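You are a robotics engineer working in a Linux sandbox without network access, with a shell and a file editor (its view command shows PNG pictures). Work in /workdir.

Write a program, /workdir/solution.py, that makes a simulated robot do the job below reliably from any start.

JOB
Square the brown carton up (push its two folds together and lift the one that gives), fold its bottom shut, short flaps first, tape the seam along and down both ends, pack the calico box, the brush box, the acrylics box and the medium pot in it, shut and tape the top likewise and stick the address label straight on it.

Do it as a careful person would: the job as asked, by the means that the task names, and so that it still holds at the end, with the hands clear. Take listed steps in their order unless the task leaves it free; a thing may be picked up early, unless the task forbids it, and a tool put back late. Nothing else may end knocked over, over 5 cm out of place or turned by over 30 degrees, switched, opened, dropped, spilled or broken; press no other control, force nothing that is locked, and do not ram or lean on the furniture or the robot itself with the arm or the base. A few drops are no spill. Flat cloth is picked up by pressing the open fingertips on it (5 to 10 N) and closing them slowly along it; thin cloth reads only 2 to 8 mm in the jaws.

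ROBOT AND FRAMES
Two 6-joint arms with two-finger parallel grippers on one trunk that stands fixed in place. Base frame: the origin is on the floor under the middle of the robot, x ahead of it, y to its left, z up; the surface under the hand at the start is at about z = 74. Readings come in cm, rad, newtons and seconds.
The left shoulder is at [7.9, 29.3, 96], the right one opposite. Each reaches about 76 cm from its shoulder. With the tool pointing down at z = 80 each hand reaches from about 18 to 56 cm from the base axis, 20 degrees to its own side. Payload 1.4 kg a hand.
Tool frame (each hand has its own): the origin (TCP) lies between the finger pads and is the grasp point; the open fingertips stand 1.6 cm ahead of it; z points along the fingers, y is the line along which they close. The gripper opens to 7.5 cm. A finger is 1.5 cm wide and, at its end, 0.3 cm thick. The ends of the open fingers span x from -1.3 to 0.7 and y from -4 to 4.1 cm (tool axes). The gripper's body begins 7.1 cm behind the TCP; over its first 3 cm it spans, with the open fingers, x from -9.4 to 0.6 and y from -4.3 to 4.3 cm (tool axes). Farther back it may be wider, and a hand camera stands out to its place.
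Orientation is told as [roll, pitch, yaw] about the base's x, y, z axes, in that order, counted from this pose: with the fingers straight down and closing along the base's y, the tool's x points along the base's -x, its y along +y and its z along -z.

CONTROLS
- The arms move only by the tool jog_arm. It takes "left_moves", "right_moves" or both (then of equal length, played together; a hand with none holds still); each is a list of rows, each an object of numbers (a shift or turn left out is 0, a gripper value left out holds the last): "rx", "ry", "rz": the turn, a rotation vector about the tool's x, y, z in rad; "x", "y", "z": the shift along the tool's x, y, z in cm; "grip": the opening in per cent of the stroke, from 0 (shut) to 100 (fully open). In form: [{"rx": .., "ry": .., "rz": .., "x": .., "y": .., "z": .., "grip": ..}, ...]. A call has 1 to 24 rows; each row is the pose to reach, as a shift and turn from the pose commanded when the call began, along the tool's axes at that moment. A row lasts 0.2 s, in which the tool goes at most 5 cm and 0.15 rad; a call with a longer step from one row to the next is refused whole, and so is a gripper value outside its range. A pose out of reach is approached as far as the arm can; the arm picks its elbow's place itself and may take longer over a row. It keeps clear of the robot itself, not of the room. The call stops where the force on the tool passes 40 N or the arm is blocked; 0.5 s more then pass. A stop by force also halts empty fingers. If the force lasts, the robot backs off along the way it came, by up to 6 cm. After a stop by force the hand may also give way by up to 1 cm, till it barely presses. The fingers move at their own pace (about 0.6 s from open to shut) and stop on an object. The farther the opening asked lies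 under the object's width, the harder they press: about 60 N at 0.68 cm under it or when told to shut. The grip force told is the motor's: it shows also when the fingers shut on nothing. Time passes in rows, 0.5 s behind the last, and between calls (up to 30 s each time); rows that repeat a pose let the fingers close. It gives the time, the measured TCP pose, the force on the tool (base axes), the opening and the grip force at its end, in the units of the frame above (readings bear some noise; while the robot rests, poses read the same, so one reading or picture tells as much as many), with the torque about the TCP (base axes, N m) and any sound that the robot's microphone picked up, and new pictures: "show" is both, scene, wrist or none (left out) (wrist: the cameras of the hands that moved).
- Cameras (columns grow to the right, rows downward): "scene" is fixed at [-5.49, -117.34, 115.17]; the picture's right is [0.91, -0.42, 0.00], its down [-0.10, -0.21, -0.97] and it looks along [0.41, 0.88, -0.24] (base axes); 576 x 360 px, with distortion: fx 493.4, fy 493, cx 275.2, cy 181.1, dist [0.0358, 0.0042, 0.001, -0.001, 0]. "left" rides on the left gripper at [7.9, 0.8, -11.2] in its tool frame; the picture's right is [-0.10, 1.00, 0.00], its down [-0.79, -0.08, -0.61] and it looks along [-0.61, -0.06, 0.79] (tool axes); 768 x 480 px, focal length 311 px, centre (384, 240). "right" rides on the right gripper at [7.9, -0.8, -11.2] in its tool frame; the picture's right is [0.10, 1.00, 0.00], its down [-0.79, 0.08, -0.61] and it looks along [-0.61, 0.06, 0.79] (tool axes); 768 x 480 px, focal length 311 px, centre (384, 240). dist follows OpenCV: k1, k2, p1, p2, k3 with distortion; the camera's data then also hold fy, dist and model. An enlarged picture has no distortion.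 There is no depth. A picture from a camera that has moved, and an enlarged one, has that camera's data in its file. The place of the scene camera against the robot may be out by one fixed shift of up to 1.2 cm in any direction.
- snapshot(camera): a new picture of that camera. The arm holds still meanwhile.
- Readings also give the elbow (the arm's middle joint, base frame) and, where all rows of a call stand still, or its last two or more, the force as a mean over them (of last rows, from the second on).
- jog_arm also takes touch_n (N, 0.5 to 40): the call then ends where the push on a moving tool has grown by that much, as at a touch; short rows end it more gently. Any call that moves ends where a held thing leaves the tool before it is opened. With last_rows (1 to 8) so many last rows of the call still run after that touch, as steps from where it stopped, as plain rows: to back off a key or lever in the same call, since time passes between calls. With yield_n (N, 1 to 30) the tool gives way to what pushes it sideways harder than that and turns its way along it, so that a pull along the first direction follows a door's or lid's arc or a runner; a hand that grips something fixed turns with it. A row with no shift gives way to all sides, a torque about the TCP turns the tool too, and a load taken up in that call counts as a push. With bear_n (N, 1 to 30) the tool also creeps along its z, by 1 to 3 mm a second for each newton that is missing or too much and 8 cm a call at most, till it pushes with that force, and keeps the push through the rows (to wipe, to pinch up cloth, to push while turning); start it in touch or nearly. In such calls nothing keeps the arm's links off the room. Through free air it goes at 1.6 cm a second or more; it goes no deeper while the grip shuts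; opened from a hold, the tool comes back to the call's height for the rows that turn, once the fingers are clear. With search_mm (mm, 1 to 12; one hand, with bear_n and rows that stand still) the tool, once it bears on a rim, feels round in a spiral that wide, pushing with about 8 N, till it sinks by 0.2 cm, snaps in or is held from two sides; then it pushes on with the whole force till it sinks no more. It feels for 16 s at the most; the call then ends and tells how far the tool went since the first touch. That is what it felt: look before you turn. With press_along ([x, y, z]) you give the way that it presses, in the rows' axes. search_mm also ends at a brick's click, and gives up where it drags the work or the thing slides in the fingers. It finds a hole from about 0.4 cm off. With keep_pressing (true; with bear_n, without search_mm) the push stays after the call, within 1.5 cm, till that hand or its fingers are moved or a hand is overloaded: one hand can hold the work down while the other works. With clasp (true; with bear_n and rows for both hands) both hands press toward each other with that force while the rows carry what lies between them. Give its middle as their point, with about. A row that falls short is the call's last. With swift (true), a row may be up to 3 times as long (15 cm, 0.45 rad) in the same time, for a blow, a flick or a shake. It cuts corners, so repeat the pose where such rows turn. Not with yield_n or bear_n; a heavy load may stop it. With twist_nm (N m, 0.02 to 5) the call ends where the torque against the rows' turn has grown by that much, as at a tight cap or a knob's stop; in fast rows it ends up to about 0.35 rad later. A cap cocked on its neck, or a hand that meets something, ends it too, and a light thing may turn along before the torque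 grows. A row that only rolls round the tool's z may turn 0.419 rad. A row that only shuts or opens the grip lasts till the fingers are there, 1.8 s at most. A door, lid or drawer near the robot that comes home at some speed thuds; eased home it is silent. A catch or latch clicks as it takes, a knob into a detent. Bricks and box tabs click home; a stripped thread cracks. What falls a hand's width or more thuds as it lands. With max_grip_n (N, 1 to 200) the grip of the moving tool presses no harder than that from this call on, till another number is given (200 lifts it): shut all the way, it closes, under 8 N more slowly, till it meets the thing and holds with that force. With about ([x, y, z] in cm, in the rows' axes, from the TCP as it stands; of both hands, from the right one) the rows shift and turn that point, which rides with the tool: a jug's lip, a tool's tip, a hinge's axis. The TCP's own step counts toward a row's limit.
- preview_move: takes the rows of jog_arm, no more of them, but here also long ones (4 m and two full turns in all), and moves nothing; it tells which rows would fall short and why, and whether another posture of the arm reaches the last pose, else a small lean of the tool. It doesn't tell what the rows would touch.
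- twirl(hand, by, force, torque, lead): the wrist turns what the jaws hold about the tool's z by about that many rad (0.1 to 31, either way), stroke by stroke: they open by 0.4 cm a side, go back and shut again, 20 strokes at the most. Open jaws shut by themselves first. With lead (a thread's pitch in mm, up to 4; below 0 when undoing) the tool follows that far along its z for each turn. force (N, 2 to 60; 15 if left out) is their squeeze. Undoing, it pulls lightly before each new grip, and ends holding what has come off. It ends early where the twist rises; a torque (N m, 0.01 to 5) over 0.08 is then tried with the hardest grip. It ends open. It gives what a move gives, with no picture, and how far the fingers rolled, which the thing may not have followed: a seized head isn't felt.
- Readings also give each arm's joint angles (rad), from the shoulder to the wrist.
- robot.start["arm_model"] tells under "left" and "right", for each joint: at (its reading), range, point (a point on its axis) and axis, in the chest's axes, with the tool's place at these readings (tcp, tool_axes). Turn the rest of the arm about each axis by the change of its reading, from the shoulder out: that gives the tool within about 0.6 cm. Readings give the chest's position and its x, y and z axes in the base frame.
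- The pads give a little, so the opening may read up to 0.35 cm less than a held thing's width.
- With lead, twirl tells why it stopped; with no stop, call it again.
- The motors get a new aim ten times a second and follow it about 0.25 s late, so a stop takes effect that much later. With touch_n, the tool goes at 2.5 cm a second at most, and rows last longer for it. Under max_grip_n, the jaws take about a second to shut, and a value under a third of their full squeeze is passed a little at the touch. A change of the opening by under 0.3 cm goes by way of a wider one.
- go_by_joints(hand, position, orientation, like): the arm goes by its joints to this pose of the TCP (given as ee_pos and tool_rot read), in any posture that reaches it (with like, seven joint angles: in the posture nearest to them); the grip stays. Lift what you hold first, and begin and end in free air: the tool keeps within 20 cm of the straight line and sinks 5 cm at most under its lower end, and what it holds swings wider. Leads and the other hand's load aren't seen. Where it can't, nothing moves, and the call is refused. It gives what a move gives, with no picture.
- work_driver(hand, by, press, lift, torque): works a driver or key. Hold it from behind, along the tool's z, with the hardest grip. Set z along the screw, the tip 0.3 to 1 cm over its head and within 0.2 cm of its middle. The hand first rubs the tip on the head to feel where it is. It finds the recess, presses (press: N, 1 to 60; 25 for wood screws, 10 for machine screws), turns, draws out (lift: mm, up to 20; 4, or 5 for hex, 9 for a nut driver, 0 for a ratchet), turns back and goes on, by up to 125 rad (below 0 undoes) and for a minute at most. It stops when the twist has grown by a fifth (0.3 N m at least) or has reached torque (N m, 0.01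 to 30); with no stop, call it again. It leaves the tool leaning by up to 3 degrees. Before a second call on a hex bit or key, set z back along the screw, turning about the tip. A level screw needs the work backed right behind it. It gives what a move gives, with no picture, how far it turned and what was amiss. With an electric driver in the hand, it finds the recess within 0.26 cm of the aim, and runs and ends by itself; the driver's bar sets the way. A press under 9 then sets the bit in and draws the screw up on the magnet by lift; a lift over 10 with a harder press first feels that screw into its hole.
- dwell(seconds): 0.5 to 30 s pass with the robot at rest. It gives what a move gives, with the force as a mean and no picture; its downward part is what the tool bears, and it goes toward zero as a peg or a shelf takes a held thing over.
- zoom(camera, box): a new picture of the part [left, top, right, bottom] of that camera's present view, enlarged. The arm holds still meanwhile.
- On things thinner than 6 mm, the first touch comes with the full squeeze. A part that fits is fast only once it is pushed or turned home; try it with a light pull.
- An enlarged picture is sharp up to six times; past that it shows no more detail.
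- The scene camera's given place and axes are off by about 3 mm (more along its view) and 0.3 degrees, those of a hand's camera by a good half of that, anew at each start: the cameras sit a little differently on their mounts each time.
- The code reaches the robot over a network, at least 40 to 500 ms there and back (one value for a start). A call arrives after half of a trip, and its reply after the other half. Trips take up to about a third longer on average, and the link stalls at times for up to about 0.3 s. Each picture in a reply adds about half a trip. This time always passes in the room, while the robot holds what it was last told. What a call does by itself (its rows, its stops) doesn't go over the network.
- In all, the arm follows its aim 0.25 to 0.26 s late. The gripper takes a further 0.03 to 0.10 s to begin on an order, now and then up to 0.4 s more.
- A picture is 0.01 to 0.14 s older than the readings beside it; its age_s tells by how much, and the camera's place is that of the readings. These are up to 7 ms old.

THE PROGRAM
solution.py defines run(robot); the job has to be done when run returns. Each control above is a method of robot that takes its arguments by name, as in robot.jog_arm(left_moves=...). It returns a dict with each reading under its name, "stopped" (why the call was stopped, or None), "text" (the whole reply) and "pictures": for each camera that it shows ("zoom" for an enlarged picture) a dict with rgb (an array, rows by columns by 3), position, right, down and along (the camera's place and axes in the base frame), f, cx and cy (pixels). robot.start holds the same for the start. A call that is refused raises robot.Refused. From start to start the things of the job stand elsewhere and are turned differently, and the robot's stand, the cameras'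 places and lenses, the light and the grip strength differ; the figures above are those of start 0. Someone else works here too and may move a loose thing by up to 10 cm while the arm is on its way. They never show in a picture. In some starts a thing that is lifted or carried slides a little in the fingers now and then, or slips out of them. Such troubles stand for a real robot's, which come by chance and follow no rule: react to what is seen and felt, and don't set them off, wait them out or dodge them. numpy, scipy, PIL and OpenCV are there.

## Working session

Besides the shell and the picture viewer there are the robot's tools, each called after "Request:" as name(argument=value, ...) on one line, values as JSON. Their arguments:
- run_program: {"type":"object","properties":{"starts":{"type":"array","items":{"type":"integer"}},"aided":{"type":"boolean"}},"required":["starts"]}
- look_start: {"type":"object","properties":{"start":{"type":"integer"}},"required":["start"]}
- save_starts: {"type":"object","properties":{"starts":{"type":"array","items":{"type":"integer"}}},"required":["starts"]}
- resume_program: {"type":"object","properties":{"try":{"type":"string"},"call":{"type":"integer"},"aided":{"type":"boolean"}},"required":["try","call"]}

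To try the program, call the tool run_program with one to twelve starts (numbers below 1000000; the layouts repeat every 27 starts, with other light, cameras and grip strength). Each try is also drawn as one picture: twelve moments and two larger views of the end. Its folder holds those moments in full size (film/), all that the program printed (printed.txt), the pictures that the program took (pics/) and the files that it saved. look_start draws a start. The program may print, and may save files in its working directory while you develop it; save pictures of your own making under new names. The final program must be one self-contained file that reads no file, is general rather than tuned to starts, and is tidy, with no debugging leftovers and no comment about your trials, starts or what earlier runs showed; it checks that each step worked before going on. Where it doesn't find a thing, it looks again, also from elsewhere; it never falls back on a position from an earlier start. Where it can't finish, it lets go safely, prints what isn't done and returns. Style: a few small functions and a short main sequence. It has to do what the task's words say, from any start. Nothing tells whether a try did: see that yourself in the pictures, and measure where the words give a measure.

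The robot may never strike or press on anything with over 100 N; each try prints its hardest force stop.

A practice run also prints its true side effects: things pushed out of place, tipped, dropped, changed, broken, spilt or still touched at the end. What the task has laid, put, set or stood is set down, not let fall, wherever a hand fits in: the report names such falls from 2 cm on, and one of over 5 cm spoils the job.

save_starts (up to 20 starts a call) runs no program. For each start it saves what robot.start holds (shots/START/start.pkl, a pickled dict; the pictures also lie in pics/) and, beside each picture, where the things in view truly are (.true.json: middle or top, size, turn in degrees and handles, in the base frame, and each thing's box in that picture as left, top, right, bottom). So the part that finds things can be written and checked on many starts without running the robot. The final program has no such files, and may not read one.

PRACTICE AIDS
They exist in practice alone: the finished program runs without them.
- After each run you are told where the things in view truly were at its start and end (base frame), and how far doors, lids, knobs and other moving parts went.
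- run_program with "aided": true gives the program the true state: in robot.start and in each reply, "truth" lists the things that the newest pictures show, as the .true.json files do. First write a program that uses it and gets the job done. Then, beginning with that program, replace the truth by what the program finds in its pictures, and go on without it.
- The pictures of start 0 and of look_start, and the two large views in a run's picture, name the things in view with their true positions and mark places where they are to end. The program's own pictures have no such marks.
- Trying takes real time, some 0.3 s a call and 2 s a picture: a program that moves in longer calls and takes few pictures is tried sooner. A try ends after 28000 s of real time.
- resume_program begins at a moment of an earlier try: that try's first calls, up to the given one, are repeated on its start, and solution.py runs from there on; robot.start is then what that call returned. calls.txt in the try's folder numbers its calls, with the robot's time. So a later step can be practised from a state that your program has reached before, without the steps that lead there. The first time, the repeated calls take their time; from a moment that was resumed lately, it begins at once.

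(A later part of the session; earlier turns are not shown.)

```bash
cd /workdir && cat src/h_close.py src/i_pack.py src/j_main.py
```

```text
# ---------------------------------------------------------------- folding and taping

def on_flap(side, angle, up, along=0.0, out=0.35):
    """A point by a flap, from the middle of the carton's mouth."""
    hinge = shift(7.5) if side % 2 else shift(11, 0, -0.4)
    return apply(turn('z', 90 * side) @ hinge @ turn('y', -angle), [out, along, up])


def edge_at(point, bearing, dip, back=0.0):
    """The fingers' straight edge on a point, so far back from their tips."""
    return hand_at(point, toward(bearing, dip), -UP, EDGE - back * UP)


def astride(carton, side, angle, x=-7.7, up=4.8, dip=18):
    """The jaws on both faces of a long flap."""
    sign = 2 - side
    return carton.mouth @ shift(y=7.5 * sign) @ turn('x', sign * angle) @ edge_at([x, sign * 0.17, up], 0, dip)


def against(carton, side, angle):
    """The push that folds a flap to an angle; on a long flap it also pins the carton down in the end."""
    force = np.clip((angle - min(carton.flaps[side], 60)) / 5, 0, 4.3) + side % 2 * np.interp(angle, [60, 90], [0, 4.5])
    return force * toward(carton.values[2] + 90 * side + 180, min(angle, 90))


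def right_tips(carton, point, dip=63, camera_side=175):
    """The right fingertips at a point by the carton's mouth, the hand leaning across it."""
    return carton.mouth @ hand_at(point, toward(153 - dip, dip), toward(camera_side, 0), EDGE)


def on_far_flap(carton, angle, dip=63):
    lever = np.interp(angle, [0, 30, 60, 90], [5.8, 6.4, 6.3, 5.3])   # a short one lets the soft wrist slide off
    return right_tips(carton, on_flap(FAR, angle, lever, dip / 17.5, 0.5), dip), against(carton, FAR, angle)


def on_right_flap(carton, angle, out=0.5):
    lever = np.interp(angle, [60, 90], [6.2, 4.9])
    return right_tips(carton, on_flap(RIGHT, angle, lever, 5.5, out), 82, 207), against(carton, RIGHT, angle)


def crease_far_flap(bench):
    """Bend the far short flap in with the right hand, while two left fingers back the carton and keep it square."""
    rig, carton, rest = bench.rig, bench.carton, bench.carton.flaps[FAR]
    back = carton.mouth @ hand_at([-11.35, 2.5, -1], toward(0, 30), -UP)
    bench.travel(back @ shift(z=-3), on_far_flap(carton, rest - 22)[0], jaws=(7.5, 0))
    rig.settle(*HANDS, tries=1)
    rig.move(back, on_far_flap(carton, rest)[0], speed=6, hold=0)
    way = [on_far_flap(carton, angle) for angle in np.linspace(rest, 112, 12)[1:]]
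    rig.move(rig.left.bracing(way, 0.9), way, speed=5, hold=3); say('far','l','r')
    require(rig.right.lag < 2.5, 'the far flap is not folded')
    rig.move([(back @ shift(z=-3), FREE)] * 2, lift_off(rig.right, 6), hold=0)
    carton.flaps[FAR] = 60


def fold_short_flaps(bench):
    """Fold the near flap with the left jaws astride the right long one, the right hand backing; then the far flap."""
    rig, carton = bench.rig, bench.carton
    way = [(carton.mouth @ shift(*on_flap(NEAR, angle, 4.8, 4, 0.6)) @ turn('x', -carton.flaps[RIGHT] / 2)
            @ edge_at([0, -3.25, 0], angle / 10 - 4, 30), against(carton, NEAR, angle))
           for angle in (-25, *range(-5, 96, 10))]
    bench.travel(way[0][0], right_tips(carton, [13.3, -3, -1.5], 75, 190), jaws=(6.5, 0))
    rig.move(way[1], right_tips(carton, [11.5, -3, -1.5], 75, 190), speed=6); say('back','l','r')
    rig.move(way[2:], rig.right.bracing(way[2:], 0.9), speed=6); say('near','l','r')
    require(rig.left.lag < 2.5, 'the near flap is not folded')
    bench.visit(rig.right, on_far_flap(carton, 45, 82)[0], 0)
    rig.move(right=[on_far_flap(carton, angle, 82) for angle in (60, 75, 95)], speed=8); say('both','l','r')


def roll_right_flap(bench):
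    """Roll the left hand over the finger that holds the near flap, so that the other one bends the right flap in."""
    rig, carton = bench.rig, bench.carton

    def fork(roll, width, tip=(-6.8, -5.7, 0.2), dip=24, press=4.5):
        """Upright, the inner fingertip has to keep out of the gap beside the near flap."""
        return carton.mouth @ shift(*tip) @ turn('x', -roll) @ edge_at([0, -width / 2, 0], 0, dip), -press * UP
    rig.move(fork(12, 5.7), speed=7, grips=dict(left=5.7), hold=0); say('fork','l')
    rig.move([fork(*step) for step in np.linspace((16, 5.3), (64, 0.7), 10)], speed=7, grips=dict(left=[5.3, 0.7])); say(f'roll {rig.left.width}','l','r')
    rig.move([fork(64, 2.5, press=1), fork(57, 5, (-6.6, -3.6, 2), 0, 0)], speed=7, grips=dict(left=[1.5, 5]), hold=0); say('tip','l')
    rig.move([fork(30, 5, tip, 14, 0) for tip in ((-7.7, -2.3, 2.7), (-14, -2.3, 2.7), (-14, -2.3, 9))], speed=9, hold=0); say('off','l')
    rig.move(right=lift_off(rig.right, 7), speed=10); say('free')
    carton.flaps[[FAR, NEAR, RIGHT]] = 82, 82, 24


def crease_long_flap(bench, side, press):
    """Bend the long flap in the left jaws so far that it stays half shut, and let go of it."""
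    rig, carton = bench.rig, bench.carton
    rig.move([(astride(carton, side, angle), -press * UP) for angle in np.linspace(carton.flaps[side], 78, 14)], speed=8); say('77','l','r')
    rig.move([(astride(carton, side, angle), FREE) for angle in range(70, 39, -5)], speed=8)
    rig.grip(left=4.5); say('open','l')
    rig.move([astride(carton, side, 40, -14), shift(z=6) @ astride(carton, side, 10, -14)], hold=0); say('off','l')
    carton.flaps[side] = 40


def crease_right_flap(bench):
    """Take the right long flap high up, draw the carton back to its stand by it, and crease it."""
    carton = bench.carton
    require(short_flaps_in(carton), 'the right flap does not stay over the short ones')
    pinch_flap(bench, astride(carton, RIGHT, carton.flaps[RIGHT]))
    carton.values[:3] = bench.stand
    crease_long_flap(bench, RIGHT, 4.5)


def short_flaps_in(carton):
    return np.all(carton.flaps[[FAR, NEAR, RIGHT]] > [65, 65, 17])


def held_shut(bench, arm, flaps):
    """Check that a hand's fingertips rest on the right long flap, and that this lies level."""
    bench.carton.flaps[:] = flaps
    bench.locate(bench.carton)
    tip = apply(inv(bench.carton.mouth) @ arm.pose, EDGE); print('   tip',_v(tip))
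    require(np.all(np.abs(tip - [0, -3.2, 0.35]) < [10, 3.7, 1]), 'the flaps are not held shut')


def fold_long_flaps(bench):
    """Hold the carton by its left long flap and press the right one shut; then crease the left one."""
    rig, carton, flaps = bench.rig, bench.carton, bench.carton.flaps
    require(flaps[RIGHT] > 27, 'the right flap springs open again')
    pinch_flap(bench, astride(carton, LEFT, flaps[LEFT]))
    rig.move((astride(carton, LEFT, flaps[LEFT]), -5 * UP), hold=0)
    bench.visit(rig.right, on_right_flap(carton, flaps[RIGHT], 2.2)[0], 0)
    way = [on_right_flap(carton, angle) for angle in np.linspace(flaps[RIGHT], 92, 6)[1:]]
    rig.move(rig.left.bracing(way), way, speed=6); say('first','l','r')
    crease_long_flap(bench, LEFT, 2.5)
    held_shut(bench, rig.right, (90, 40, 90, 90))


def bar_long_flaps(bench):
    """Press the left long flap shut with the left fingers laid across both, and take the right hand off."""
    rig, K = bench.rig, bench.carton.mouth

    def bar(angle, press=0, above=0):
        bearing = np.interp(angle, [35, 80], [-50, -72])
        return K @ edge_at(on_flap(LEFT, angle, 7.5) + above * UP, bearing, 8, 2.4), -press * UP
    bench.travel(bar(33, 0, 3)[0], jaws=(1, None))
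    rig.move([bar(33, 0, 1), bar(45)] + [bar(a, 5 + 3 * (a > 70)) for a in range(50, 91, 10)], speed=6); say('90','l','r')
    rig.move(right=lift_off(rig.right, 4))
    held_shut(bench, rig.left, 90)


def swivel_needed(bench, place):
    """By how much the tape gun has to be turned at a place for the right hand to reach its handle."""
    gun = bench.gun
    for by in sorted(range(-72, 73, 8), key=abs):
        if bench.holds(gun, on_table(*gun.swivelled(place, by)), [bench.rig.right], gun.styles()):
            return by + 15 * np.sign(by)
    raise Unfinished('the tape gun is out of reach')


def swivel_gun(bench, by):
    """Turn the tape gun where it lies, with the fingertips at the end of its handle."""
    rig, gun, side = bench.rig, bench.gun, np.sign(by)

    def peg(share, off, z):
        point = apply(on_table(*gun.swivelled(gun.values, share * by)), [-13, side * off - 1.7, z])
        outward = heading(point - rig.right.base)
        return hand_at(point, toward(outward, 48), toward(outward - 90 * side, 0))
    bench.visit(rig.right, peg(0, 4.8, 7), 0)
    rig.move(right=[peg(0, 4.8, 3), *(peg(s, 2, 3) for s in np.linspace(0, 1, 5)), peg(1, 4.8, 3), peg(1, 4.8, 7)], speed=7)
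    gun.values = gun.swivelled(gun.values, by)
    bench.locate(gun)


def ready_gun(bench):
    """Lay the tape gun so that the right hand can take it the way that it tapes; gives that grasp."""
    gun, arm = bench.gun, bench.rig.right
    grasp, kept = gun.grasp(180, 0, 20), [space((-12, 21), (-20, 8), bench.stand)] + bench.others(gun)
    if arm.ik(bench.locate(gun) @ grasp)[1] < -0.03:
        if by := swivel_needed(bench, gun.values):
            swivel_gun(bench, by)
        places = bench.places(gun, (58, -50, 48), range(-12, 25, 6), kept)
        require(carry(bench, gun, (place for place in places if reaches(arm, on_table(*place) @ grasp))),
                'the tape gun cannot be laid ready')
    return grasp


def take_gun(bench):
    """Take the tape gun for taping, and see how it sits in the hand."""
    gun, arm = bench.gun, bench.rig.right
    for _ in range(3):
        grasp = ready_gun(bench)
        with contextlib.suppress(Unfinished):
            take(bench, gun, arm, grasp)
            gun.find([bench.rig.look('right')], 2)
            return arm.hold(gun, inv(gun.pose) @ arm.pose)
    raise Unfinished('the tape gun cannot be taken')


def put_gun_back(bench):
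    gun, place = bench.gun, bench.gun_place
    if np.any(np.greater(gap(bench.locate(gun), on_table(*place)), (2.5, 12))):
        by = swivel_needed(bench, place)
        carry(bench, gun, bench.places(gun, gun.swivelled(place, by), (0, -8, 8), bench.others(gun), 0.5))
        if by:
            swivel_gun(bench, wrap(place[2] - gun.values[2]))
    require(np.all(np.less(gap(gun.pose, on_table(*place)), (4, 22))), 'the tape gun is not back in its place')


class Roller:
    """Leads the roller of the held tape gun: x runs along the seam, z is the height over it."""

    def __init__(self, bench):
        self.rig, self.arm, self.grasp = bench.rig, bench.rig.right, bench.rig.right.grasp
        self.K = bench.carton.mouth @ shift(z=0.35)
        self.arm.tip = apply(inv(self.grasp), Gun.ROLLER)

    @property
    def place(self):
        return apply(inv(self.K) @ self.arm.pose, self.arm.tip)[::2]

    def stage(self, x, z, tilt, push_x=0.0, push_z=0.0):
        away = np.interp(x, [-12.3, -10.5], [8, 0])   # from the left elbow
        T = self.K @ shift(x, 0, z) @ turn('x', 90 + away) @ turn('z', tilt - 90) @ shift(*-Gun.ROLLER)
        return T @ self.grasp, self.K[:3, :3] @ [push_x, 0, push_z]

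    def roll(self, *steps, braced=False, speed=3, hold=0):
        """Take the roller through steps; a bracing left hand pushes back."""
        way = [self.stage(*step) for step in steps]
        self.rig.move(self.rig.left.bracing(way) if braced else None, way, speed=speed, hold=hold); say(_v(steps[-1]),'r')
        return self.place

    def roll_to(self, x, z, tilt, push_x=0.0, push_z=0.0, **options):
        """Bring the roller to a place, making up for the soft arm's lag."""
        aim, pressed = np.array([x, z], float), np.abs([push_x, push_z]) > 1
        for _ in range(4):
            lag = (x, z) - self.roll((*aim, tilt, push_x, push_z), hold=1, **options)
            require(np.abs(lag * pressed).max() < 2, 'the tape gun ran off the carton')
            if np.abs(lag * ~pressed).max() < 0.5:
                break
            aim += 0.6 * lag * ~pressed
        return self.place

    def up_far_end(self):
        self.roll((17, -5, 10), (14.5, -5, 8), speed=10)
        self.roll((12.6, -5, 5))
        wall = self.roll_to(12.7, -5, 5, -5, braced=True)[0]
        self.roll_to(wall, -0.8, 5, -5, braced=True)
        self.roll((wall, -0.8, 5), (wall, 2.4, 2), braced=True)
        self.K = self.K @ shift(wall - 12.65)

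    def along_seam(self):
        self.roll_to(9.6, 2.3, 0)
        x, top = self.roll((9.7, 1, 0), hold=2)
        top = self.roll((x, top, 0, -0.3, -7), hold=2)[1]
        top = self.roll_to(5.7, top, 10, -0.5, -7)[1]
        self.rig.move(lift_off(self.rig.left, 4) + [self.K @ edge_at([0, 9, 3], -68, 33)])
        for x, tilt in ((-2, 25), (-7.5, 38), (-9.6, 42)):
            top = self.roll_to(x, top, tilt, -0.8, -7.5, speed=4)[1]
        return top

    def brace(self):
        """Pin the carton with the left hand against the roller's push, as hard as the arm allows."""
        T = self.K @ edge_at([1, 4.5, 0], -62, 37)
        self.rig.move([shift(z=2) @ T, T, (T, -8 * UP)], speed=8, hold=0)
        for press in (11.5, 10.5, 9.5, 8.5):
            self.rig.move((T, self.K[:3, :3] @ [-0.24 * press, 0, -press]), speed=8); say('brace','l')
            if not self.rig.reply['stopped']:
                break

    def down_near_end(self, top):
        self.roll((*self.place, 42), (-11.5, top + 0.3, 45), (-13.5, top, 47))
        self.brace()
        self.roll_to(-13.8, -1.4, 47)
        wall = self.roll((-12.3, -1.4, 47), hold=2)[0]
        wall = self.roll_to(wall, -1.4, 47, 6)[0]
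        self.roll_to(wall, -5.6, 47, 6); shot('down',self.K[:3,3],18)
        self.roll((wall, -5.3, 47, 2), (wall - 0.4, -5.3, 28, 2), (wall - 2.4, -5, 28), speed=4)


def run_tape(bench):
    """Roll the tape up the far end, along the seam and down the near end, and cut it there."""
    rig, arm, roller = bench.rig, bench.rig.right, Roller(bench)
    rig.move(right=lift_off(arm, 6), speed=10)
    clear = arm.posture(shift(z=15) @ arm.fk(arm.goal)) * [1, 1, 1, 1, 1, 0] - [0.2, 0, 0, 0, 0, 0]
    rig.swing(right=clear, hold=0)
    rig.swing(right=roller.stage(24, 4, 10)[0], hold=0)
    with contextlib.suppress(Unfinished):
        roller.up_far_end()
        roller.down_near_end(roller.along_seam())
    x, z = roller.place
    rig.move(lift_off(rig.left, 5), [(arm.pose, FREE), roller.stage(1.08 * x, 6, 20 - 0.7 * x)], speed=10)
    bench.travel(PARK['left'])
    roller.roll((16, 6, 25), (24, 4, 10), speed=18)
    rig.swing(right=clear, hold=0)
    rig.swing(right=shift(z=6) @ bench.gun.pose @ roller.grasp, over=19.5, hold=0)
    require(arm.load, 'the tape gun slipped out of the fingers')


def shows_tape(view, K, x, z):
    """Whether the card on both sides of the seam has another colour than the card beside it."""
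    pixels = view.project(apply(K, lattice([x], (-1, 1, -4.2, 4.2), [z + 0.35])))
    colours = tint(np.array([cv2.getRectSubPix(view.rgb, (3, 3), pixel).mean((0, 1)) for pixel in pixels]))
    G.setdefault('con',[]).append(np.linalg.norm(colours[:2, :2] - colours[2:, :2], axis=1).min())
    return np.linalg.norm(colours[:2, :2] - colours[2:, :2], axis=1).min() > 0.07


def taped(bench):
    """Look at the seam and at both ends; tells whether all marks on them are under tape."""
    rig, carton = bench.rig, bench.carton
    bench.locate(carton)
    K = carton.mouth
    marks = [shows_tape(bench.view, K, x, 0) for x in np.linspace(-9.8, 9.8, 12)]
    for arm, x, bearing, distance in ((rig.right, 17, 115, 28), (rig.left, -11, -8, 35)):
        view = bench.look_at(arm, apply(K, [x, 0, -3]), distance, 40, carton.values[2] + bearing); view.info = 'carton', carton.values.copy(), carton.stance, True; keep('end',view)
        marks += [shows_tape(view, K, 11.35 * arm.side, z) for z in (-1.7, -3.2, -4.7)]
    print('tape',_v(np.array(G.pop('con'))*100,0))
    return all(marks) or G.get('dry')


def close_carton(bench, stance):
    """Stand the carton with an open end up, fold that shut and tape it."""
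    carton = bench.carton
    stand_carton(bench, stance)
    ready_gun(bench); checkpoint(f'stand{stance}')
    if carton.flaps[FAR] < 50:
        crease_far_flap(bench)
    if not short_flaps_in(carton):
        fold_short_flaps(bench)
        roll_right_flap(bench)
        bench.locate(carton, carton.forms()[2:3])
    if carton.flaps[RIGHT] < 34:
        crease_right_flap(bench)
        bench.locate(carton)
    if carton.flaps[LEFT] < 70:
        fold_long_flaps(bench)
    bar_long_flaps(bench); checkpoint(f'fold{stance}')
    take_gun(bench)
    run_tape(bench)
    put_down(bench, bench.rig.right, bench.gun.values)
    require(taped(bench), 'the tape does not cover the seam and both ends')


# ---------------------------------------------------------------- packing and labelling

def packing_style(bench, thing, T, y):
    """How the right hand can grasp a thing at a pose so that both fit into the carton, or None."""
    styles = {(bearing, along, lean, side): abs(lean) / 20 for bearing, along, lean, side in thing.styles()
              if -20 <= lean <= 10 and abs(0.19 * lean + along) < 2 - thing.size[0] / 35 * (along != 0) and side * y >= 0}
    return next((style for cost, _, style in bench.holds(thing, T, [bench.rig.right], styles) if cost < 2.5), None)


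def lower_in(bench, lean, y, z):
    """Set the held thing down in the carton, so far from its middle and so high."""
    rig, carton, arm, thing = bench.rig, bench.carton, bench.rig.right, bench.rig.right.load

    def inside(y, z):
        return carton.pose @ shift(0, y, z) @ thing.grasp(0, -0.19 * lean, lean, 2.6 * y)
    rig.swing(right=inside(0, 19.5), over=19.5)
    bench.locate(carton); print('inhand',thing.name[:3],lean,inhand(thing))
    rig.move(right=inside(0, 18.5), speed=6)
    rig.settle('right', tries=1)
    rig.move(right=[inside(0, 7.5), inside(y, 7), inside(y, z - 0.2)], speed=9); say('in','r')
    require(arm.pose[2, 3] < inside(y, 9.4 - thing.size[2])[2, 3], f'the {thing.name} does not go in')
    let_go(rig, arm, 1)
    bench.things.remove(thing)
    rig.move(right=[inside(0, 10), inside(0, 18)]); say('out'); shot('out',cams='r')


def seen_inside(bench, thing):
    """Whether a thing's colour shows in the open carton."""
    view = bench.look_at(bench.rig.right, bench.carton.pose[:3, 3], 38, 90, bench.carton.values[2])
    return chart([view], thing.colours, bench.carton.pose @ shift(-10, -7, 4), (20, 14), 1)[0].sum() > 5


def bring_near(bench, thing, y):
    """Lay a thing where the right hand can take it; other goods make way if they have to."""
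    wish = np.r_[apply(on_table(*bench.stand), [-20, 7, 0])[:2], 30]
    others = [other for other in bench.others(thing) if other in bench.goods]
    others.sort(key=lambda other: -np.linalg.norm(other.values[:2] - wish[:2]))
    while not carry(bench, thing, (
            place for place in bench.places(thing, wish, range(-180, 180, 20), bench.others(thing), 2, reach=12)
            if all(packing_style(bench, thing, shift(d, d) @ on_table(*place), y) for d in (0.6, -0.6)))):
        require(others, f'the {thing.name} cannot be brought near')
        set_aside(bench, others.pop(), [relay(bench)])


def pack(bench, thing, y, z):
    """Put a thing in the carton with the right hand."""
    if not packing_style(bench, thing, bench.locate(thing), y):
        bring_near(bench, thing, y)
    style = packing_style(bench, thing, thing.pose, y); print('style',thing.name[:3],style and _v(style),thing.values)
    require(style, f'the {thing.name} is out of reach')
    take(bench, thing, bench.rig.right, thing.grasp(*style))
    lower_in(bench, style[2], y, z)


def pack_goods(bench):
    """Pack the goods in two stacks: the brush box on the calico box, the pot on the acrylics box."""
    for thing, y, z in zip(bench.goods, (-3.7, -3.7, 3.2, 3.2), (0.75, 4.35, 0.75, 4.15)):
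        if thing in bench.things and thing.lost and seen_inside(bench, thing):
            bench.things.remove(thing)
        if thing in bench.things:
            stand_carton(bench, UPRIGHT)
            pack(bench, thing, y, z)
    bench.locate(bench.carton)


def peeling_way(bench):
    """The hand's way to the label's free end and off its feeder, as straight and as level as reach and room allow.

    Also gives the hand's pose in the frame of a label that it is about to lay down."""
    B = bench.label.pose @ shift(-3.6, 0, 7.45)
    for dip, bearing, side in sorted(lattice(range(15, 44, 4), range(-60, 1, 10), (90, -90)),
                                     key=lambda option: option @ [1, -0.5, -0.1]):
        grasp, laying = (hand_at(FREE, toward(bearing, d), toward(bearing + side, 0)) for d in (dip, max(33 + bearing / 1.8, 4)))
        way = [B @ shift(*step) @ grasp for step in (-4 * toward(bearing, 5), FREE, (-3, 0, 1), (-5, 0, 4), (-6, 0, 9))]
        if all(bench.rig.left.ik(T)[1] > 0.02 and bench.clearance(apply(T, hull(3)), bench.label) > 1.2 for T in way[:4]):
            return way, laying
    raise Unfinished('the label is out of reach')


def peel_label(bench):
    """Pinch the label's free end and draw it off its feeder; gives the hand's pose for laying it down."""
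    rig = bench.rig
    bench.locate(bench.label)
    way, laying = peeling_way(bench)
    bench.visit(rig.left, way[0], 3)
    rig.settle('left')
    rig.move(way[1], speed=4, hold=2)
    rig.grip(10, left=0); say(f'pinch {rig.left.width} {_v(way[1][:3,2]@bench.label.pose[:3,:3],2)}','l'); shot('pinch',cams='l')
    require(rig.left.width < 0.25, 'the fingers do not shut on the label')
    rig.move(way[2:], speed=4); shot('peeled',cams='l')
    return laying


def lay_label(bench, laying):
    """Lay the label on the left long flap, far end first, and dab it down."""
    rig, K = bench.rig, bench.carton.mouth @ shift(-2, 4, 0.35)

    def held(x, z):
        return K @ shift(x, 0, z) @ laying

    def dab(x, z, press=0):
        return K @ hand_at([x, 0, z], toward(120, 50), -UP), -press * UP
    rig.swing(held(-1.4, 5.8), dab(8, 4)[0], over=K[2, 3] - TABLE + 8, grips=dict(right=0))
    rig.settle(*HANDS); shot('hover',K[:3,3],14,cams='r')
    rig.move([held(-1.6, 4.7), held(-2.5, 3), held(-2.9, 2), held(-3, 1)], speed=3); shot('low',K[:3,3],14)
    rig.move(right=[dab(3, 2), dab(3, 0.3), dab(3, 0.3, 6)], speed=6)
    rig.move(held(-3, 1.6), grips=dict(left=1.6), hold=2)
    rig.move([held(-3, 1.6) @ shift(z=-back) for back in (2.5, 7)], speed=4)
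    for x in (0, -3, 3):
        rig.move(right=[(rig.right.fk(rig.right.goal), FREE), shift(z=1.5) @ rig.right.fk(rig.right.goal),
                        dab(x, 1.8), dab(x, 0.3), dab(x, 0.3, 7)], speed=8, hold=2)
    rig.move(right=[dab(3, 0.3), dab(3, 4)])


def label_skew(bench):
    """By how many degrees the label lies askew on the carton's top; None if it is not there."""
    C, bearing = bench.locate(bench.carton), bench.carton.values[2]
    label = Thing('stuck label', ['white'], [block((-4.5, 4.5), (-3, 3), (10.25, 10.35))],
                  values=(*apply(C, [-1.5, 4, 0])[:2], bearing))
    found = label.find([bench.view], 5) and np.all(np.abs(inv(C) @ label.pose)[:2, 3] < (8, 6))
    print('label',found,_v((inv(C)@label.pose)[:2,3]),round(wrap(label.values[2]-bench.carton.values[2],180),1))
    return abs(wrap(label.values[2] - bearing, 180)) if found else None


def stick_label(bench):
    if (skew := label_skew(bench)) is None:
        lay_label(bench, peel_label(bench))
        skew = label_skew(bench)
    require(skew is not None, 'the label is not on the carton')
    require(skew < 8, 'the label is askew')


# ---------------------------------------------------------------- the job

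JOB = {'make room': make_room,
       'square the carton up': square_up,
       'fold and tape its bottom': lambda bench: close_carton(bench, BOTTOM_UP),
       'turn it over': lambda bench: stand_carton(bench, UPRIGHT),
       'pack the goods': pack_goods,
       'fold and tape its top': lambda bench: close_carton(bench, UPRIGHT),
       'stick the label on': stick_label}


def persevere(bench, step):
    """Do a step; after a mishap, free the hands, look again and go on. Tells whether it got done."""
    for attempt in range(6):
        try:
            if attempt:
                bench.locate(bench.carton, bench.carton.forms(), looks=2)
            step(bench)
            return True
        except Unfinished as mishap:
            print(f'Mishap: {mishap}.'); note_mishap()
            free_hands(bench)
    return False


def run(robot):
    undone = list(JOB)
    try:
        bench = Bench(Rig(robot))
        while undone and persevere(bench, JOB[undone[0]]):
            undone.pop(0)
        if not persevere(bench, put_gun_back):
            undone.append('put the tape gun back')
        bench.travel(**PARK)
    except (Unfinished, robot.Refused) as trouble:
        print(f'Stopped: {trouble}.')
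    print(f'Not done: {", ".join(undone)}.' if undone else 'The carton is packed, taped and labelled.')
```

```bash
cd /workdir && cat src/a_core.py
```

```text
import contextlib
import itertools
import re

import cv2
import numpy as np
from scipy import sparse
from scipy.optimize import least_squares
from scipy.sparse.csgraph import connected_components
from scipy.spatial.transform import Rotation

HANDS = ('left', 'right')
TABLE = 74.0

# ---------------------------------------------------------------- geometry


def turn(axis, degrees):
    """The pose that turns about x, y or z."""
    i, j = {'x': (1, 2), 'y': (2, 0), 'z': (0, 1)}[axis]
    c, s = np.cos(np.radians(degrees)), np.sin(np.radians(degrees))
    T = np.eye(4)
    T[i, i], T[i, j], T[j, i], T[j, j] = c, -s, s, c
    return T


def shift(x=0.0, y=0.0, z=0.0):
    T = np.eye(4)
    T[:3, 3] = x, y, z
    return T


def pose(position, R):
    T = shift(*position)
    T[:3, :3] = R
    return T


def inv(T):
    return pose(-T[:3, :3].T @ T[:3, 3], T[:3, :3].T)


def apply(T, points):
    return np.asarray(points, float) @ T[:3, :3].T + T[:3, 3]


def unit(v):
    return np.asarray(v, float) / np.linalg.norm(v, axis=-1, keepdims=True)


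def rotvec(R):
    return Rotation.from_matrix(R[:3, :3]).as_rotvec()


def matrix(vector):
    return cv2.Rodrigues(np.asarray(vector, float))[0]


def blend(A, B, s):
    return pose(A[:3, 3] * (1 - s) + B[:3, 3] * s, matrix(s * rotvec(B @ inv(A))) @ A[:3, :3])


def gap(A, B):
    """Distance (cm) and angle (degrees) between two poses."""
    cosine = (np.trace(A[:3, :3].T @ B[:3, :3]) - 1) / 2
    return np.linalg.norm(A[:3, 3] - B[:3, 3]), np.degrees(np.arccos(np.clip(cosine, -1, 1)))


def wrap(degrees, period=360.0):
    return (degrees + period / 2) % period - period / 2


def heading(v):
    return np.degrees(np.arctan2(v[1], v[0]))


def toward(bearing, dip):
    return (turn('z', bearing) @ turn('y', dip))[:3, 0]


def on_table(x, y, bearing):
    return shift(x, y, TABLE) @ turn('z', bearing)


def lattice(*axes):
    return np.stack(np.meshgrid(*axes, indexing='ij'), -1).reshape(-1, len(axes)).astype(float)


# ---------------------------------------------------------------- the arms

LIMITS = np.array([[-2.583, 3.019], [-1.536, 2.059], [0.56, 3.054],
                   [-1.536, 1.536], [0.035, 3.107], [-2.059, 2.059]])
FRICTION = np.radians([0.35, 1.1, 0.96, 0.83, 0.72, 0.62])  # how far each motor trails its aim
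PLAY = np.radians([0.36, 0.1, 0.06, 0.38, 0.36, 0.87])      # how far each link can trail its motor
LEAD = FRICTION + PLAY * np.tanh(FRICTION / 0.01)
STIFFNESS = np.array([8000, 8000, 8000, 1000, 1000, 1000])  # N cm per rad
TIP = np.array([-0.3, 0.0, 1.6])
EDGE = np.array([0.55, 0.0, 1.6])                           # the end of the fingers' straight edge
DOWN = turn('y', 180)
FREE = np.zeros(3)
UP = np.array([0.0, 0.0, 1.0])
PARK = {'left': [-0.3, -0.5, 1.85, 1.2, 1.57, 0], 'right': [-0.45, -0.35, 1.85, 1.2, 1.57, 0]}


def hull(width):
    """Points on the outside of a hand with its jaws so far open."""
    finger = [[x, width / 2 + y, z] for back, y, z in ((-1, 0.3, 1.6), (-2.9, 0.8, -2), (-6, 1.4, -4.5), (-9.4, 2.1, -7))
              for x in (back, back / 2, 0.6)]
    return np.r_[finger, np.multiply(finger, [1, -1, 1]), lattice((-9.4, -4.4, 0.6), (-4.4, 0, 4.4), (-7.1, -10)),
                 lattice((5, 9.6), (-1.9, 1.9), (-10.4, -12.9)), lattice((-8, -1), (-3.5, 3.5), (-14, -19))]


class Unfinished(Exception):
    """A step of the job has not worked."""


def require(condition, trouble):
    if not condition:
        raise Unfinished(trouble)


class Arm:
    """One arm's kinematics and what is known of its state."""

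    def __init__(self, hand, start):
        self.hand, self.side = hand, 1 if hand == 'right' else -1
        self.base = np.array([6.0, -30.0 * self.side, 96.0])
        self.offset, self.drift = np.zeros(6), np.zeros(3)
        self.hold(None)
        self.read(start)
        self.sent, self.astray = self.motors, False
        self.relax()
        view = start['pictures'][hand]
        axes = Rotation.from_matrix(np.array([view['right'], view['down'], view['along']]).T)
        self.camera = inv(self.fk(self.motors)) @ pose(view['position'], axes.as_matrix())
        self.grey = np.median(view['rgb'][380:450, 250:500], axis=(0, 1))   # the gripper's own colour

    def read(self, reply):
        self.motors = np.delete(reply[self.hand + '_joint angles'], 2)
        self.width = reply[self.hand + '_gripper_width']
        self.force = np.array(reply[self.hand + '_wrist_force'])

    def hold(self, thing, grasp=None):
        self.load, self.grasp, self.tip = thing, grasp, TIP

    def check_load(self):
        thing = self.load
        if thing and np.abs(self.width - thing.size[1:] + 0.1).min() > 0.6:
            self.hold(None)
            thing.lost = True
            raise Unfinished(f'the {thing.name} is not in the fingers')

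    def relax(self):
        """Aim at where the arm is."""
        self.aim, self.goal = self.motors, self.joints
        self.lead, self.bias, self.give = np.zeros((3, 6))
        self.push = np.zeros(3)

    def row(self, aim, width):
        step = inv(self.fk(self.sent)) @ self.fk(aim)
        row = dict(zip(('x', 'y', 'z', 'rx', 'ry', 'rz'), map(float, np.r_[step[:3, 3], rotvec(step)])))
        return row if width is None else dict(row, grip=float(np.clip(width / 0.075, 0, 100)))

    @property
    def joints(self):
        """The true joint angles: the motors', their zero errors and the gears' play."""
        return self.motors + self.offset + PLAY * np.tanh((self.motors - self.sent) / 0.01)

    @property
    def pose(self):
        return self.fk(self.joints)

    @property
    def lag(self):
        return gap(self.pose, self.fk(self.goal))[0]

    def bracing(self, way, share=0.6):
        """Stages in which the hand stays and meets a share of the other hand's sideways push along a way."""
        return [(self.fk(self.goal), self.push * UP - [share, share, 0] * push) for _, push in way]

    def chain(self, q):
        """The tool's pose, and a point on and the direction of each joint's axis."""
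        d, s = np.degrees(q), self.side
        links = [shift(*self.base + self.drift) @ turn('z', s * d[0]), shift(2) @ turn('y', d[1]),
                 shift(z=26.4) @ turn('y', d[2]), shift(-6, 0, 24.5) @ turn('y', d[3]),
                 shift(z=7.4) @ turn('x', s * (d[4] - 90)), turn('z', s * d[5])]
        frames = np.array(list(itertools.accumulate(links, np.matmul)))
        axes = frames[range(6), :3, [2, 1, 1, 1, 0, 2]] * np.array([s, 1, 1, 1, s, s])[:, None]
        return frames[5] @ shift(4.4, 0, 16.63), frames[:, :3, 3], axes

    def fk(self, q):
        return self.chain(q)[0]

    def ik(self, T):
        """Joint angles for a pose, and the room (rad) left to the nearest limit."""
        wrist = apply(T, [-4.4, 0, -16.63]) - self.base - self.drift
        yaw = np.arctan2(wrist[1], wrist[0])
        R = (turn('z', -np.degrees(yaw)) @ T)[:3, :3]
        pitch = np.arctan2(R[0, 2], R[2, 2]) % (2 * np.pi)
        bend = -np.arcsin(np.clip(R[1, 2], -1, 1))
        roll = np.arctan2(R[1, 0], R[1, 1])
        r = np.hypot(*wrist[:2]) - 2 - 7.4 * np.sin(pitch)
        z = wrist[2] - 7.4 * np.cos(pitch)
        upper, fore, crook = 26.4, np.hypot(24.5, 6), np.arctan2(6, 24.5)
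        cosine = (r * r + z * z - upper ** 2 - fore ** 2) / (2 * upper * fore)
        elbow = np.arccos(np.clip(cosine, -1, 1))
        lift = np.arctan2(r, z) - np.arctan2(fore * np.sin(elbow), upper + fore * np.cos(elbow))
        q = np.array([self.side * yaw, lift, elbow + crook, pitch - lift - elbow - crook,
                      np.pi / 2 + self.side * bend, self.side * roll])
        motors = q - self.offset
        room = min(np.min(motors - LIMITS[:, 0]), np.min(LIMITS[:, 1] - motors))
        return q, room - 3 * max(cosine - 1, 0)

    def outline(self, T, width):
        """Points on the outside of the hand, its wrist motor and the forearm at a pose."""
        _, points, axes = self.chain(self.ik(T)[0])
        spine = np.r_[[points[4] - 6.5 * self.side * axes[4]], np.linspace(points[2], points[3], 5)]
        return np.r_[apply(T, hull(width)), np.concatenate(spine[:, None] + lattice(*[(-3, 3)] * 3))]

    def extent(self):
        """Points on the outside of the hand and of its load, in the tool's frame."""
        return np.r_[hull(self.width), apply(inv(self.grasp), self.load.foot())] if self.load else hull(self.width)

    def vantage(self, target, distance, slope=85, bearing=None):
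        """The posture in which the camera sees a point from a distance, as near to that slope as it can."""
        facing = shift(*target) @ turn('z', heading(target - self.base) if bearing is None else bearing)
        sight = self.camera @ turn('x', 15) @ turn('z', -90) @ shift(z=distance)
        options = [(*self.ik(facing @ turn('y', 90 + dip) @ turn('z', roll) @ inv(sight)), abs(dip - slope))
                   for dip in range(20, 95, 5) for roll in (0, 45, -45, 90, -90)]
        return max(options, key=lambda option: 300 * min(option[1], 0.08) - option[2])[0]

    def within_reach(self, T, room=0.05):
        """A pose, turned outward about the tip as far as the reach demands."""
        tip = apply(T, self.tip)
        axis = unit(np.cross(T[:3, 2], tip - self.base))
        leans = [0] if self.ik(T)[1] > room else np.arange(0, 0.9, 0.025)
        options = {lean: pose(tip, matrix(lean * axis)) @ shift(*-tip) @ T for lean in leans}
        return options[max(leans, key=lambda lean: min(self.ik(options[lean])[1], room) - 0.5 * lean)]

    def posture(self, end):
        """The joint angles nearest to a pose, or to other joint angles, within the limits."""
        return np.clip(self.ik(self.within_reach(end))[0] if np.ndim(end) == 2 else end, *LIMITS.T + self.offset)

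    def route(self, end, over):
        """Postures that take the hand and its load up to a height over the table, across and down to an end."""
        def raised(q, share=1.0):
            T, rise = self.fk(q), 0
            for _ in range(2):
                rise += max(TABLE + over - apply(self.fk(self.posture(shift(z=rise) @ T)), extent)[:, 2].min(), 0)
            return self.posture(shift(z=share * rise) @ T) if share * rise > 0 else q
        end, shares, extent = self.posture(end), (0, 0.2, 0.4, 0.7), self.extent()
        return np.array([raised(self.goal, s) for s in shares] + [raised(q) for q in np.linspace(self.goal, end, 7)]
                        + [raised(end, s) for s in shares[::-1]])

    def stages(self, way):
        """The (pose, push) pairs of a way, from the present goal on."""
        stages = [(self.fk(self.goal), self.push)]
        for stage in way if isinstance(way, list) else [way]:
            T, push = stage if isinstance(stage, tuple) else (stage, stages[-1][1])
            stages.append((T, np.array(push, float)))
        return stages

    def aim_for(self, q, push):
        """The motors' aim that takes the joints on to q against their friction."""
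        self.push = push
        give = self.strain(q)
        self.lead = np.clip(self.lead + 4 * (q - self.goal) + give - self.give, -LEAD, LEAD)
        self.goal, self.give = q, give
        aim = q - self.offset + self.lead + self.bias + give
        return np.clip(aim, LIMITS[:, 0] + 0.01, LIMITS[:, 1] - 0.01)

    def strain(self, q):
        """How far the soft joints give under the load and under the push that the tip is to exert."""
        T, points, axes = self.chain(q)
        torques = np.cross(axes, apply(T, self.tip) - points) @ self.push
        if self.load:
            middle = apply(T @ inv(self.grasp), self.load.solids[-1].mean(0))
            torques += np.cross(axes, middle - points)[:, 2] * self.load.weight
        return torques / STIFFNESS

    def felt(self):
        """The push that the tip exerts, told by how far the joints are off their aims."""
        T, points, axes = self.chain(self.joints)
        give = np.cross(axes, apply(T, self.tip) - points) / STIFFNESS[:, None]
        extra = self.sent - self.motors - self.strain(self.joints) - self.lead * FRICTION / LEAD
        return self.push + np.linalg.lstsq(give / FRICTION[:, None], extra / FRICTION, rcond=None)[0]


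class Rig:
    """Moves the hands along paths of true poses and takes pictures."""

    def __init__(self, robot):
        self.robot = robot
        self.arms = {hand: Arm(hand, robot.start) for hand in HANDS}
        self.left, self.right = self.arms['left'], self.arms['right']
        self.reply = robot.start

    def free_arms(self):
        return [arm for arm in self.arms.values() if not (arm.load or arm.push.any())]

    def play(self, aims, grips=None, **options):
        """Run rows of motor aims, with jaw widths spread over them."""
        count = max(map(len, aims.values()))
        rows = [{hand: [aims[hand][i] if hand in aims else arm.aim, None] for hand, arm in self.arms.items()}
                for i in range(count)]
        for hand, widths in (grips or {}).items():
            widths = np.atleast_1d(widths)
            for row, s in zip(rows, np.linspace(0, 1, count)):
                row[hand][1] = np.interp(s, np.linspace(0, 1, len(widths)), widths)
        for hand, arm in self.arms.items():
            arm.aim = rows[-1][hand][0]
        interruptions = 0
        while rows:
            rows = self.subdivide(self.subdivide(rows))
            hands = [hand for hand, arm in self.arms.items() if hand in aims or np.any(arm.sent != arm.aim)]
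            stopped = self.send(rows[:24], hands, **options)
            done = re.search(r'row (\d+)', stopped)
            rows = rows[min(int(done[1]) if done else 24, len(rows)) - ('left the tool' in stopped):]
            interruptions += bool(stopped)
            strained = 'blocked' in stopped and len(self.free_arms()) < 2
            require(interruptions < 10 and (strained or re.search('^$|left the tool|out of reach', stopped)), stopped)

    def send(self, rows, hands, **options):
        """Run rows in one call; tells what cut them short, if anything did."""
        moves = {hand + '_moves': [self.arms[hand].row(*row[hand]) for row in rows] for hand in hands}
        self.reply = self.robot.jog_arm(**moves, **options)
        stopped, short = self.reply['stopped'], re.findall('out of reach.*', self.reply['text'])
        for hand, arm in self.arms.items():
            arm.read(self.reply)
            arm.sent = arm.motors if stopped else rows[-1][hand][0]
            arm.astray = not stopped and (arm.astray or short and hand in hands)
            if arm.astray:
                self.anchor(arm)
        for arm in self.arms.values():
            arm.check_load()
        return stopped or ' '.join(short)

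    def anchor(self, arm):
        """Rows that fall short leave the commanded pose unknown: make it the measured one."""
        arm.sent = arm.motors + arm.give + arm.lead / 2
        position, orientation, like = (self.reply[arm.hand + key] for key in ('_ee_pos', '_tool_rot', '_joint angles'))
        with contextlib.suppress(self.robot.Refused):
            self.robot.go_by_joints(hand=arm.hand, position=position, orientation=orientation, like=like)
            arm.sent, arm.astray = arm.motors, False

    def subdivide(self, rows):
        """Split rows that are longer than the controller allows."""
        short, last = [], {hand: arm.sent for hand, arm in self.arms.items()}
        for row in rows:
            gaps = [gap(arm.fk(last[hand]), arm.fk(row[hand][0])) for hand, arm in self.arms.items()]
            n = int(np.max(np.array(gaps) / [4.6, 7.9])) + 1
            short += [{hand: [q + (last[hand] - q) * i / n, width] for hand, (q, width) in row.items()}
                      for i in reversed(range(n))]
            last = {hand: row[hand][0] for hand in row}
        return short

    def run_joints(self, paths, grips=None, hold=1, **options):
        aims = {hand: [self.arms[hand].aim_for(*step) for step in path] for hand, path in paths.items()}
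        self.play({hand: a + a[-1:] * hold for hand, a in aims.items()}, grips, **options)

    def move(self, left=None, right=None, speed=15.0, **options):
        """Straight moves through a stage or a list of stages; two lists run in step.

        A stage is a pose, or a pose and the push that the tip is to exert there."""
        ways = {hand: self.arms[hand].stages(way) for hand, way in zip(HANDS, (left, right)) if way is not None}
        paths = {hand: [] for hand in ways}
        for k in range(1, max(map(len, ways.values()))):
            legs = {hand: way[k - 1] + way[k] for hand, way in ways.items()}
            sizes = np.array([(*gap(A, B), np.linalg.norm(b - a)) for A, a, B, b in legs.values()])
            n = int(np.max(sizes / [0.2 * speed, min(7.0, 0.8 * speed), 2.1])) + 1
            for (hand, (A, a, B, b)), s in itertools.product(legs.items(), np.arange(1, n + 1) / n):
                paths[hand].append((self.arms[hand].posture(blend(A, B, s)), a + s * (b - a)))
        self.run_joints(paths, **options)

    def swing(self, left=None, right=None, over=0.0, **options):
        """Moves by the joints to poses or joint angles, keeping so high over the table on the way."""
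        routes = {hand: self.arms[hand].route(end, over) for hand, end in zip(HANDS, (left, right)) if end is not None}
        steps = {hand: np.abs(np.diff(route, axis=0)).max(1) for hand, route in routes.items()}
        gone = {hand: np.r_[0, np.cumsum(step + np.minimum(step, 0.04))] for hand, step in steps.items()}
        shares = np.sin(np.linspace(0, np.pi / 2, int(max(g[-1] for g in gone.values()) / 0.22) + 3)[1:]) ** 2
        paths = {hand: np.transpose([np.interp(shares * gone[hand][-1], gone[hand], joint) for joint in route.T])
                 for hand, route in routes.items()}
        for hand in paths:
            self.arms[hand].bias = np.zeros(6)
        self.run_joints({hand: [(q, FREE) for q in path] for hand, path in paths.items()}, **options)

    def settle(self, *hands, within=0.2, tries=3):
        """Correct what friction and load leave between the hands and their goals."""
        for _ in range(tries):
            aims = {}
            for hand in hands:
                arm = self.arms[hand]
                distance, angle = gap(arm.pose, arm.fk(arm.goal))
                if distance > within or angle > 6 * within:
                    miss = arm.goal - arm.joints
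                    least = np.where(miss * arm.lead > 0, 0.002, 0.004)
                    miss[(np.abs(miss) < least) | (np.abs(arm.aim[:, None] - LIMITS).min(1) < 0.011)] = 0
                    arm.lead = np.where(miss * arm.lead < 0.8 * np.abs(miss) * LEAD, 0.8 * np.sign(miss) * LEAD, arm.lead)
                    arm.bias = arm.bias + 0.8 * miss
                    aims[hand] = [arm.aim_for(arm.goal, arm.push)] * 2
            if not aims:
                return
            self.play(aims)

    def grip(self, force=200, **widths):
        self.play({hand: [self.arms[hand].aim] * 2 for hand in widths}, widths, max_grip_n=force)

    def look(self, camera):
        picture = self.robot.snapshot(camera=camera)['pictures'][camera]
        return View(picture, self.arms.get(camera))


def hand_at(point, along, camera_side, own=TIP):
    """The tool pose with its own point at a point, the fingers along one way and the camera on another side."""
    z = unit(along)
    y = unit(np.cross(z, camera_side))
    return pose(point, np.c_[np.cross(y, z), y, z]) @ shift(*-np.asarray(own))
```

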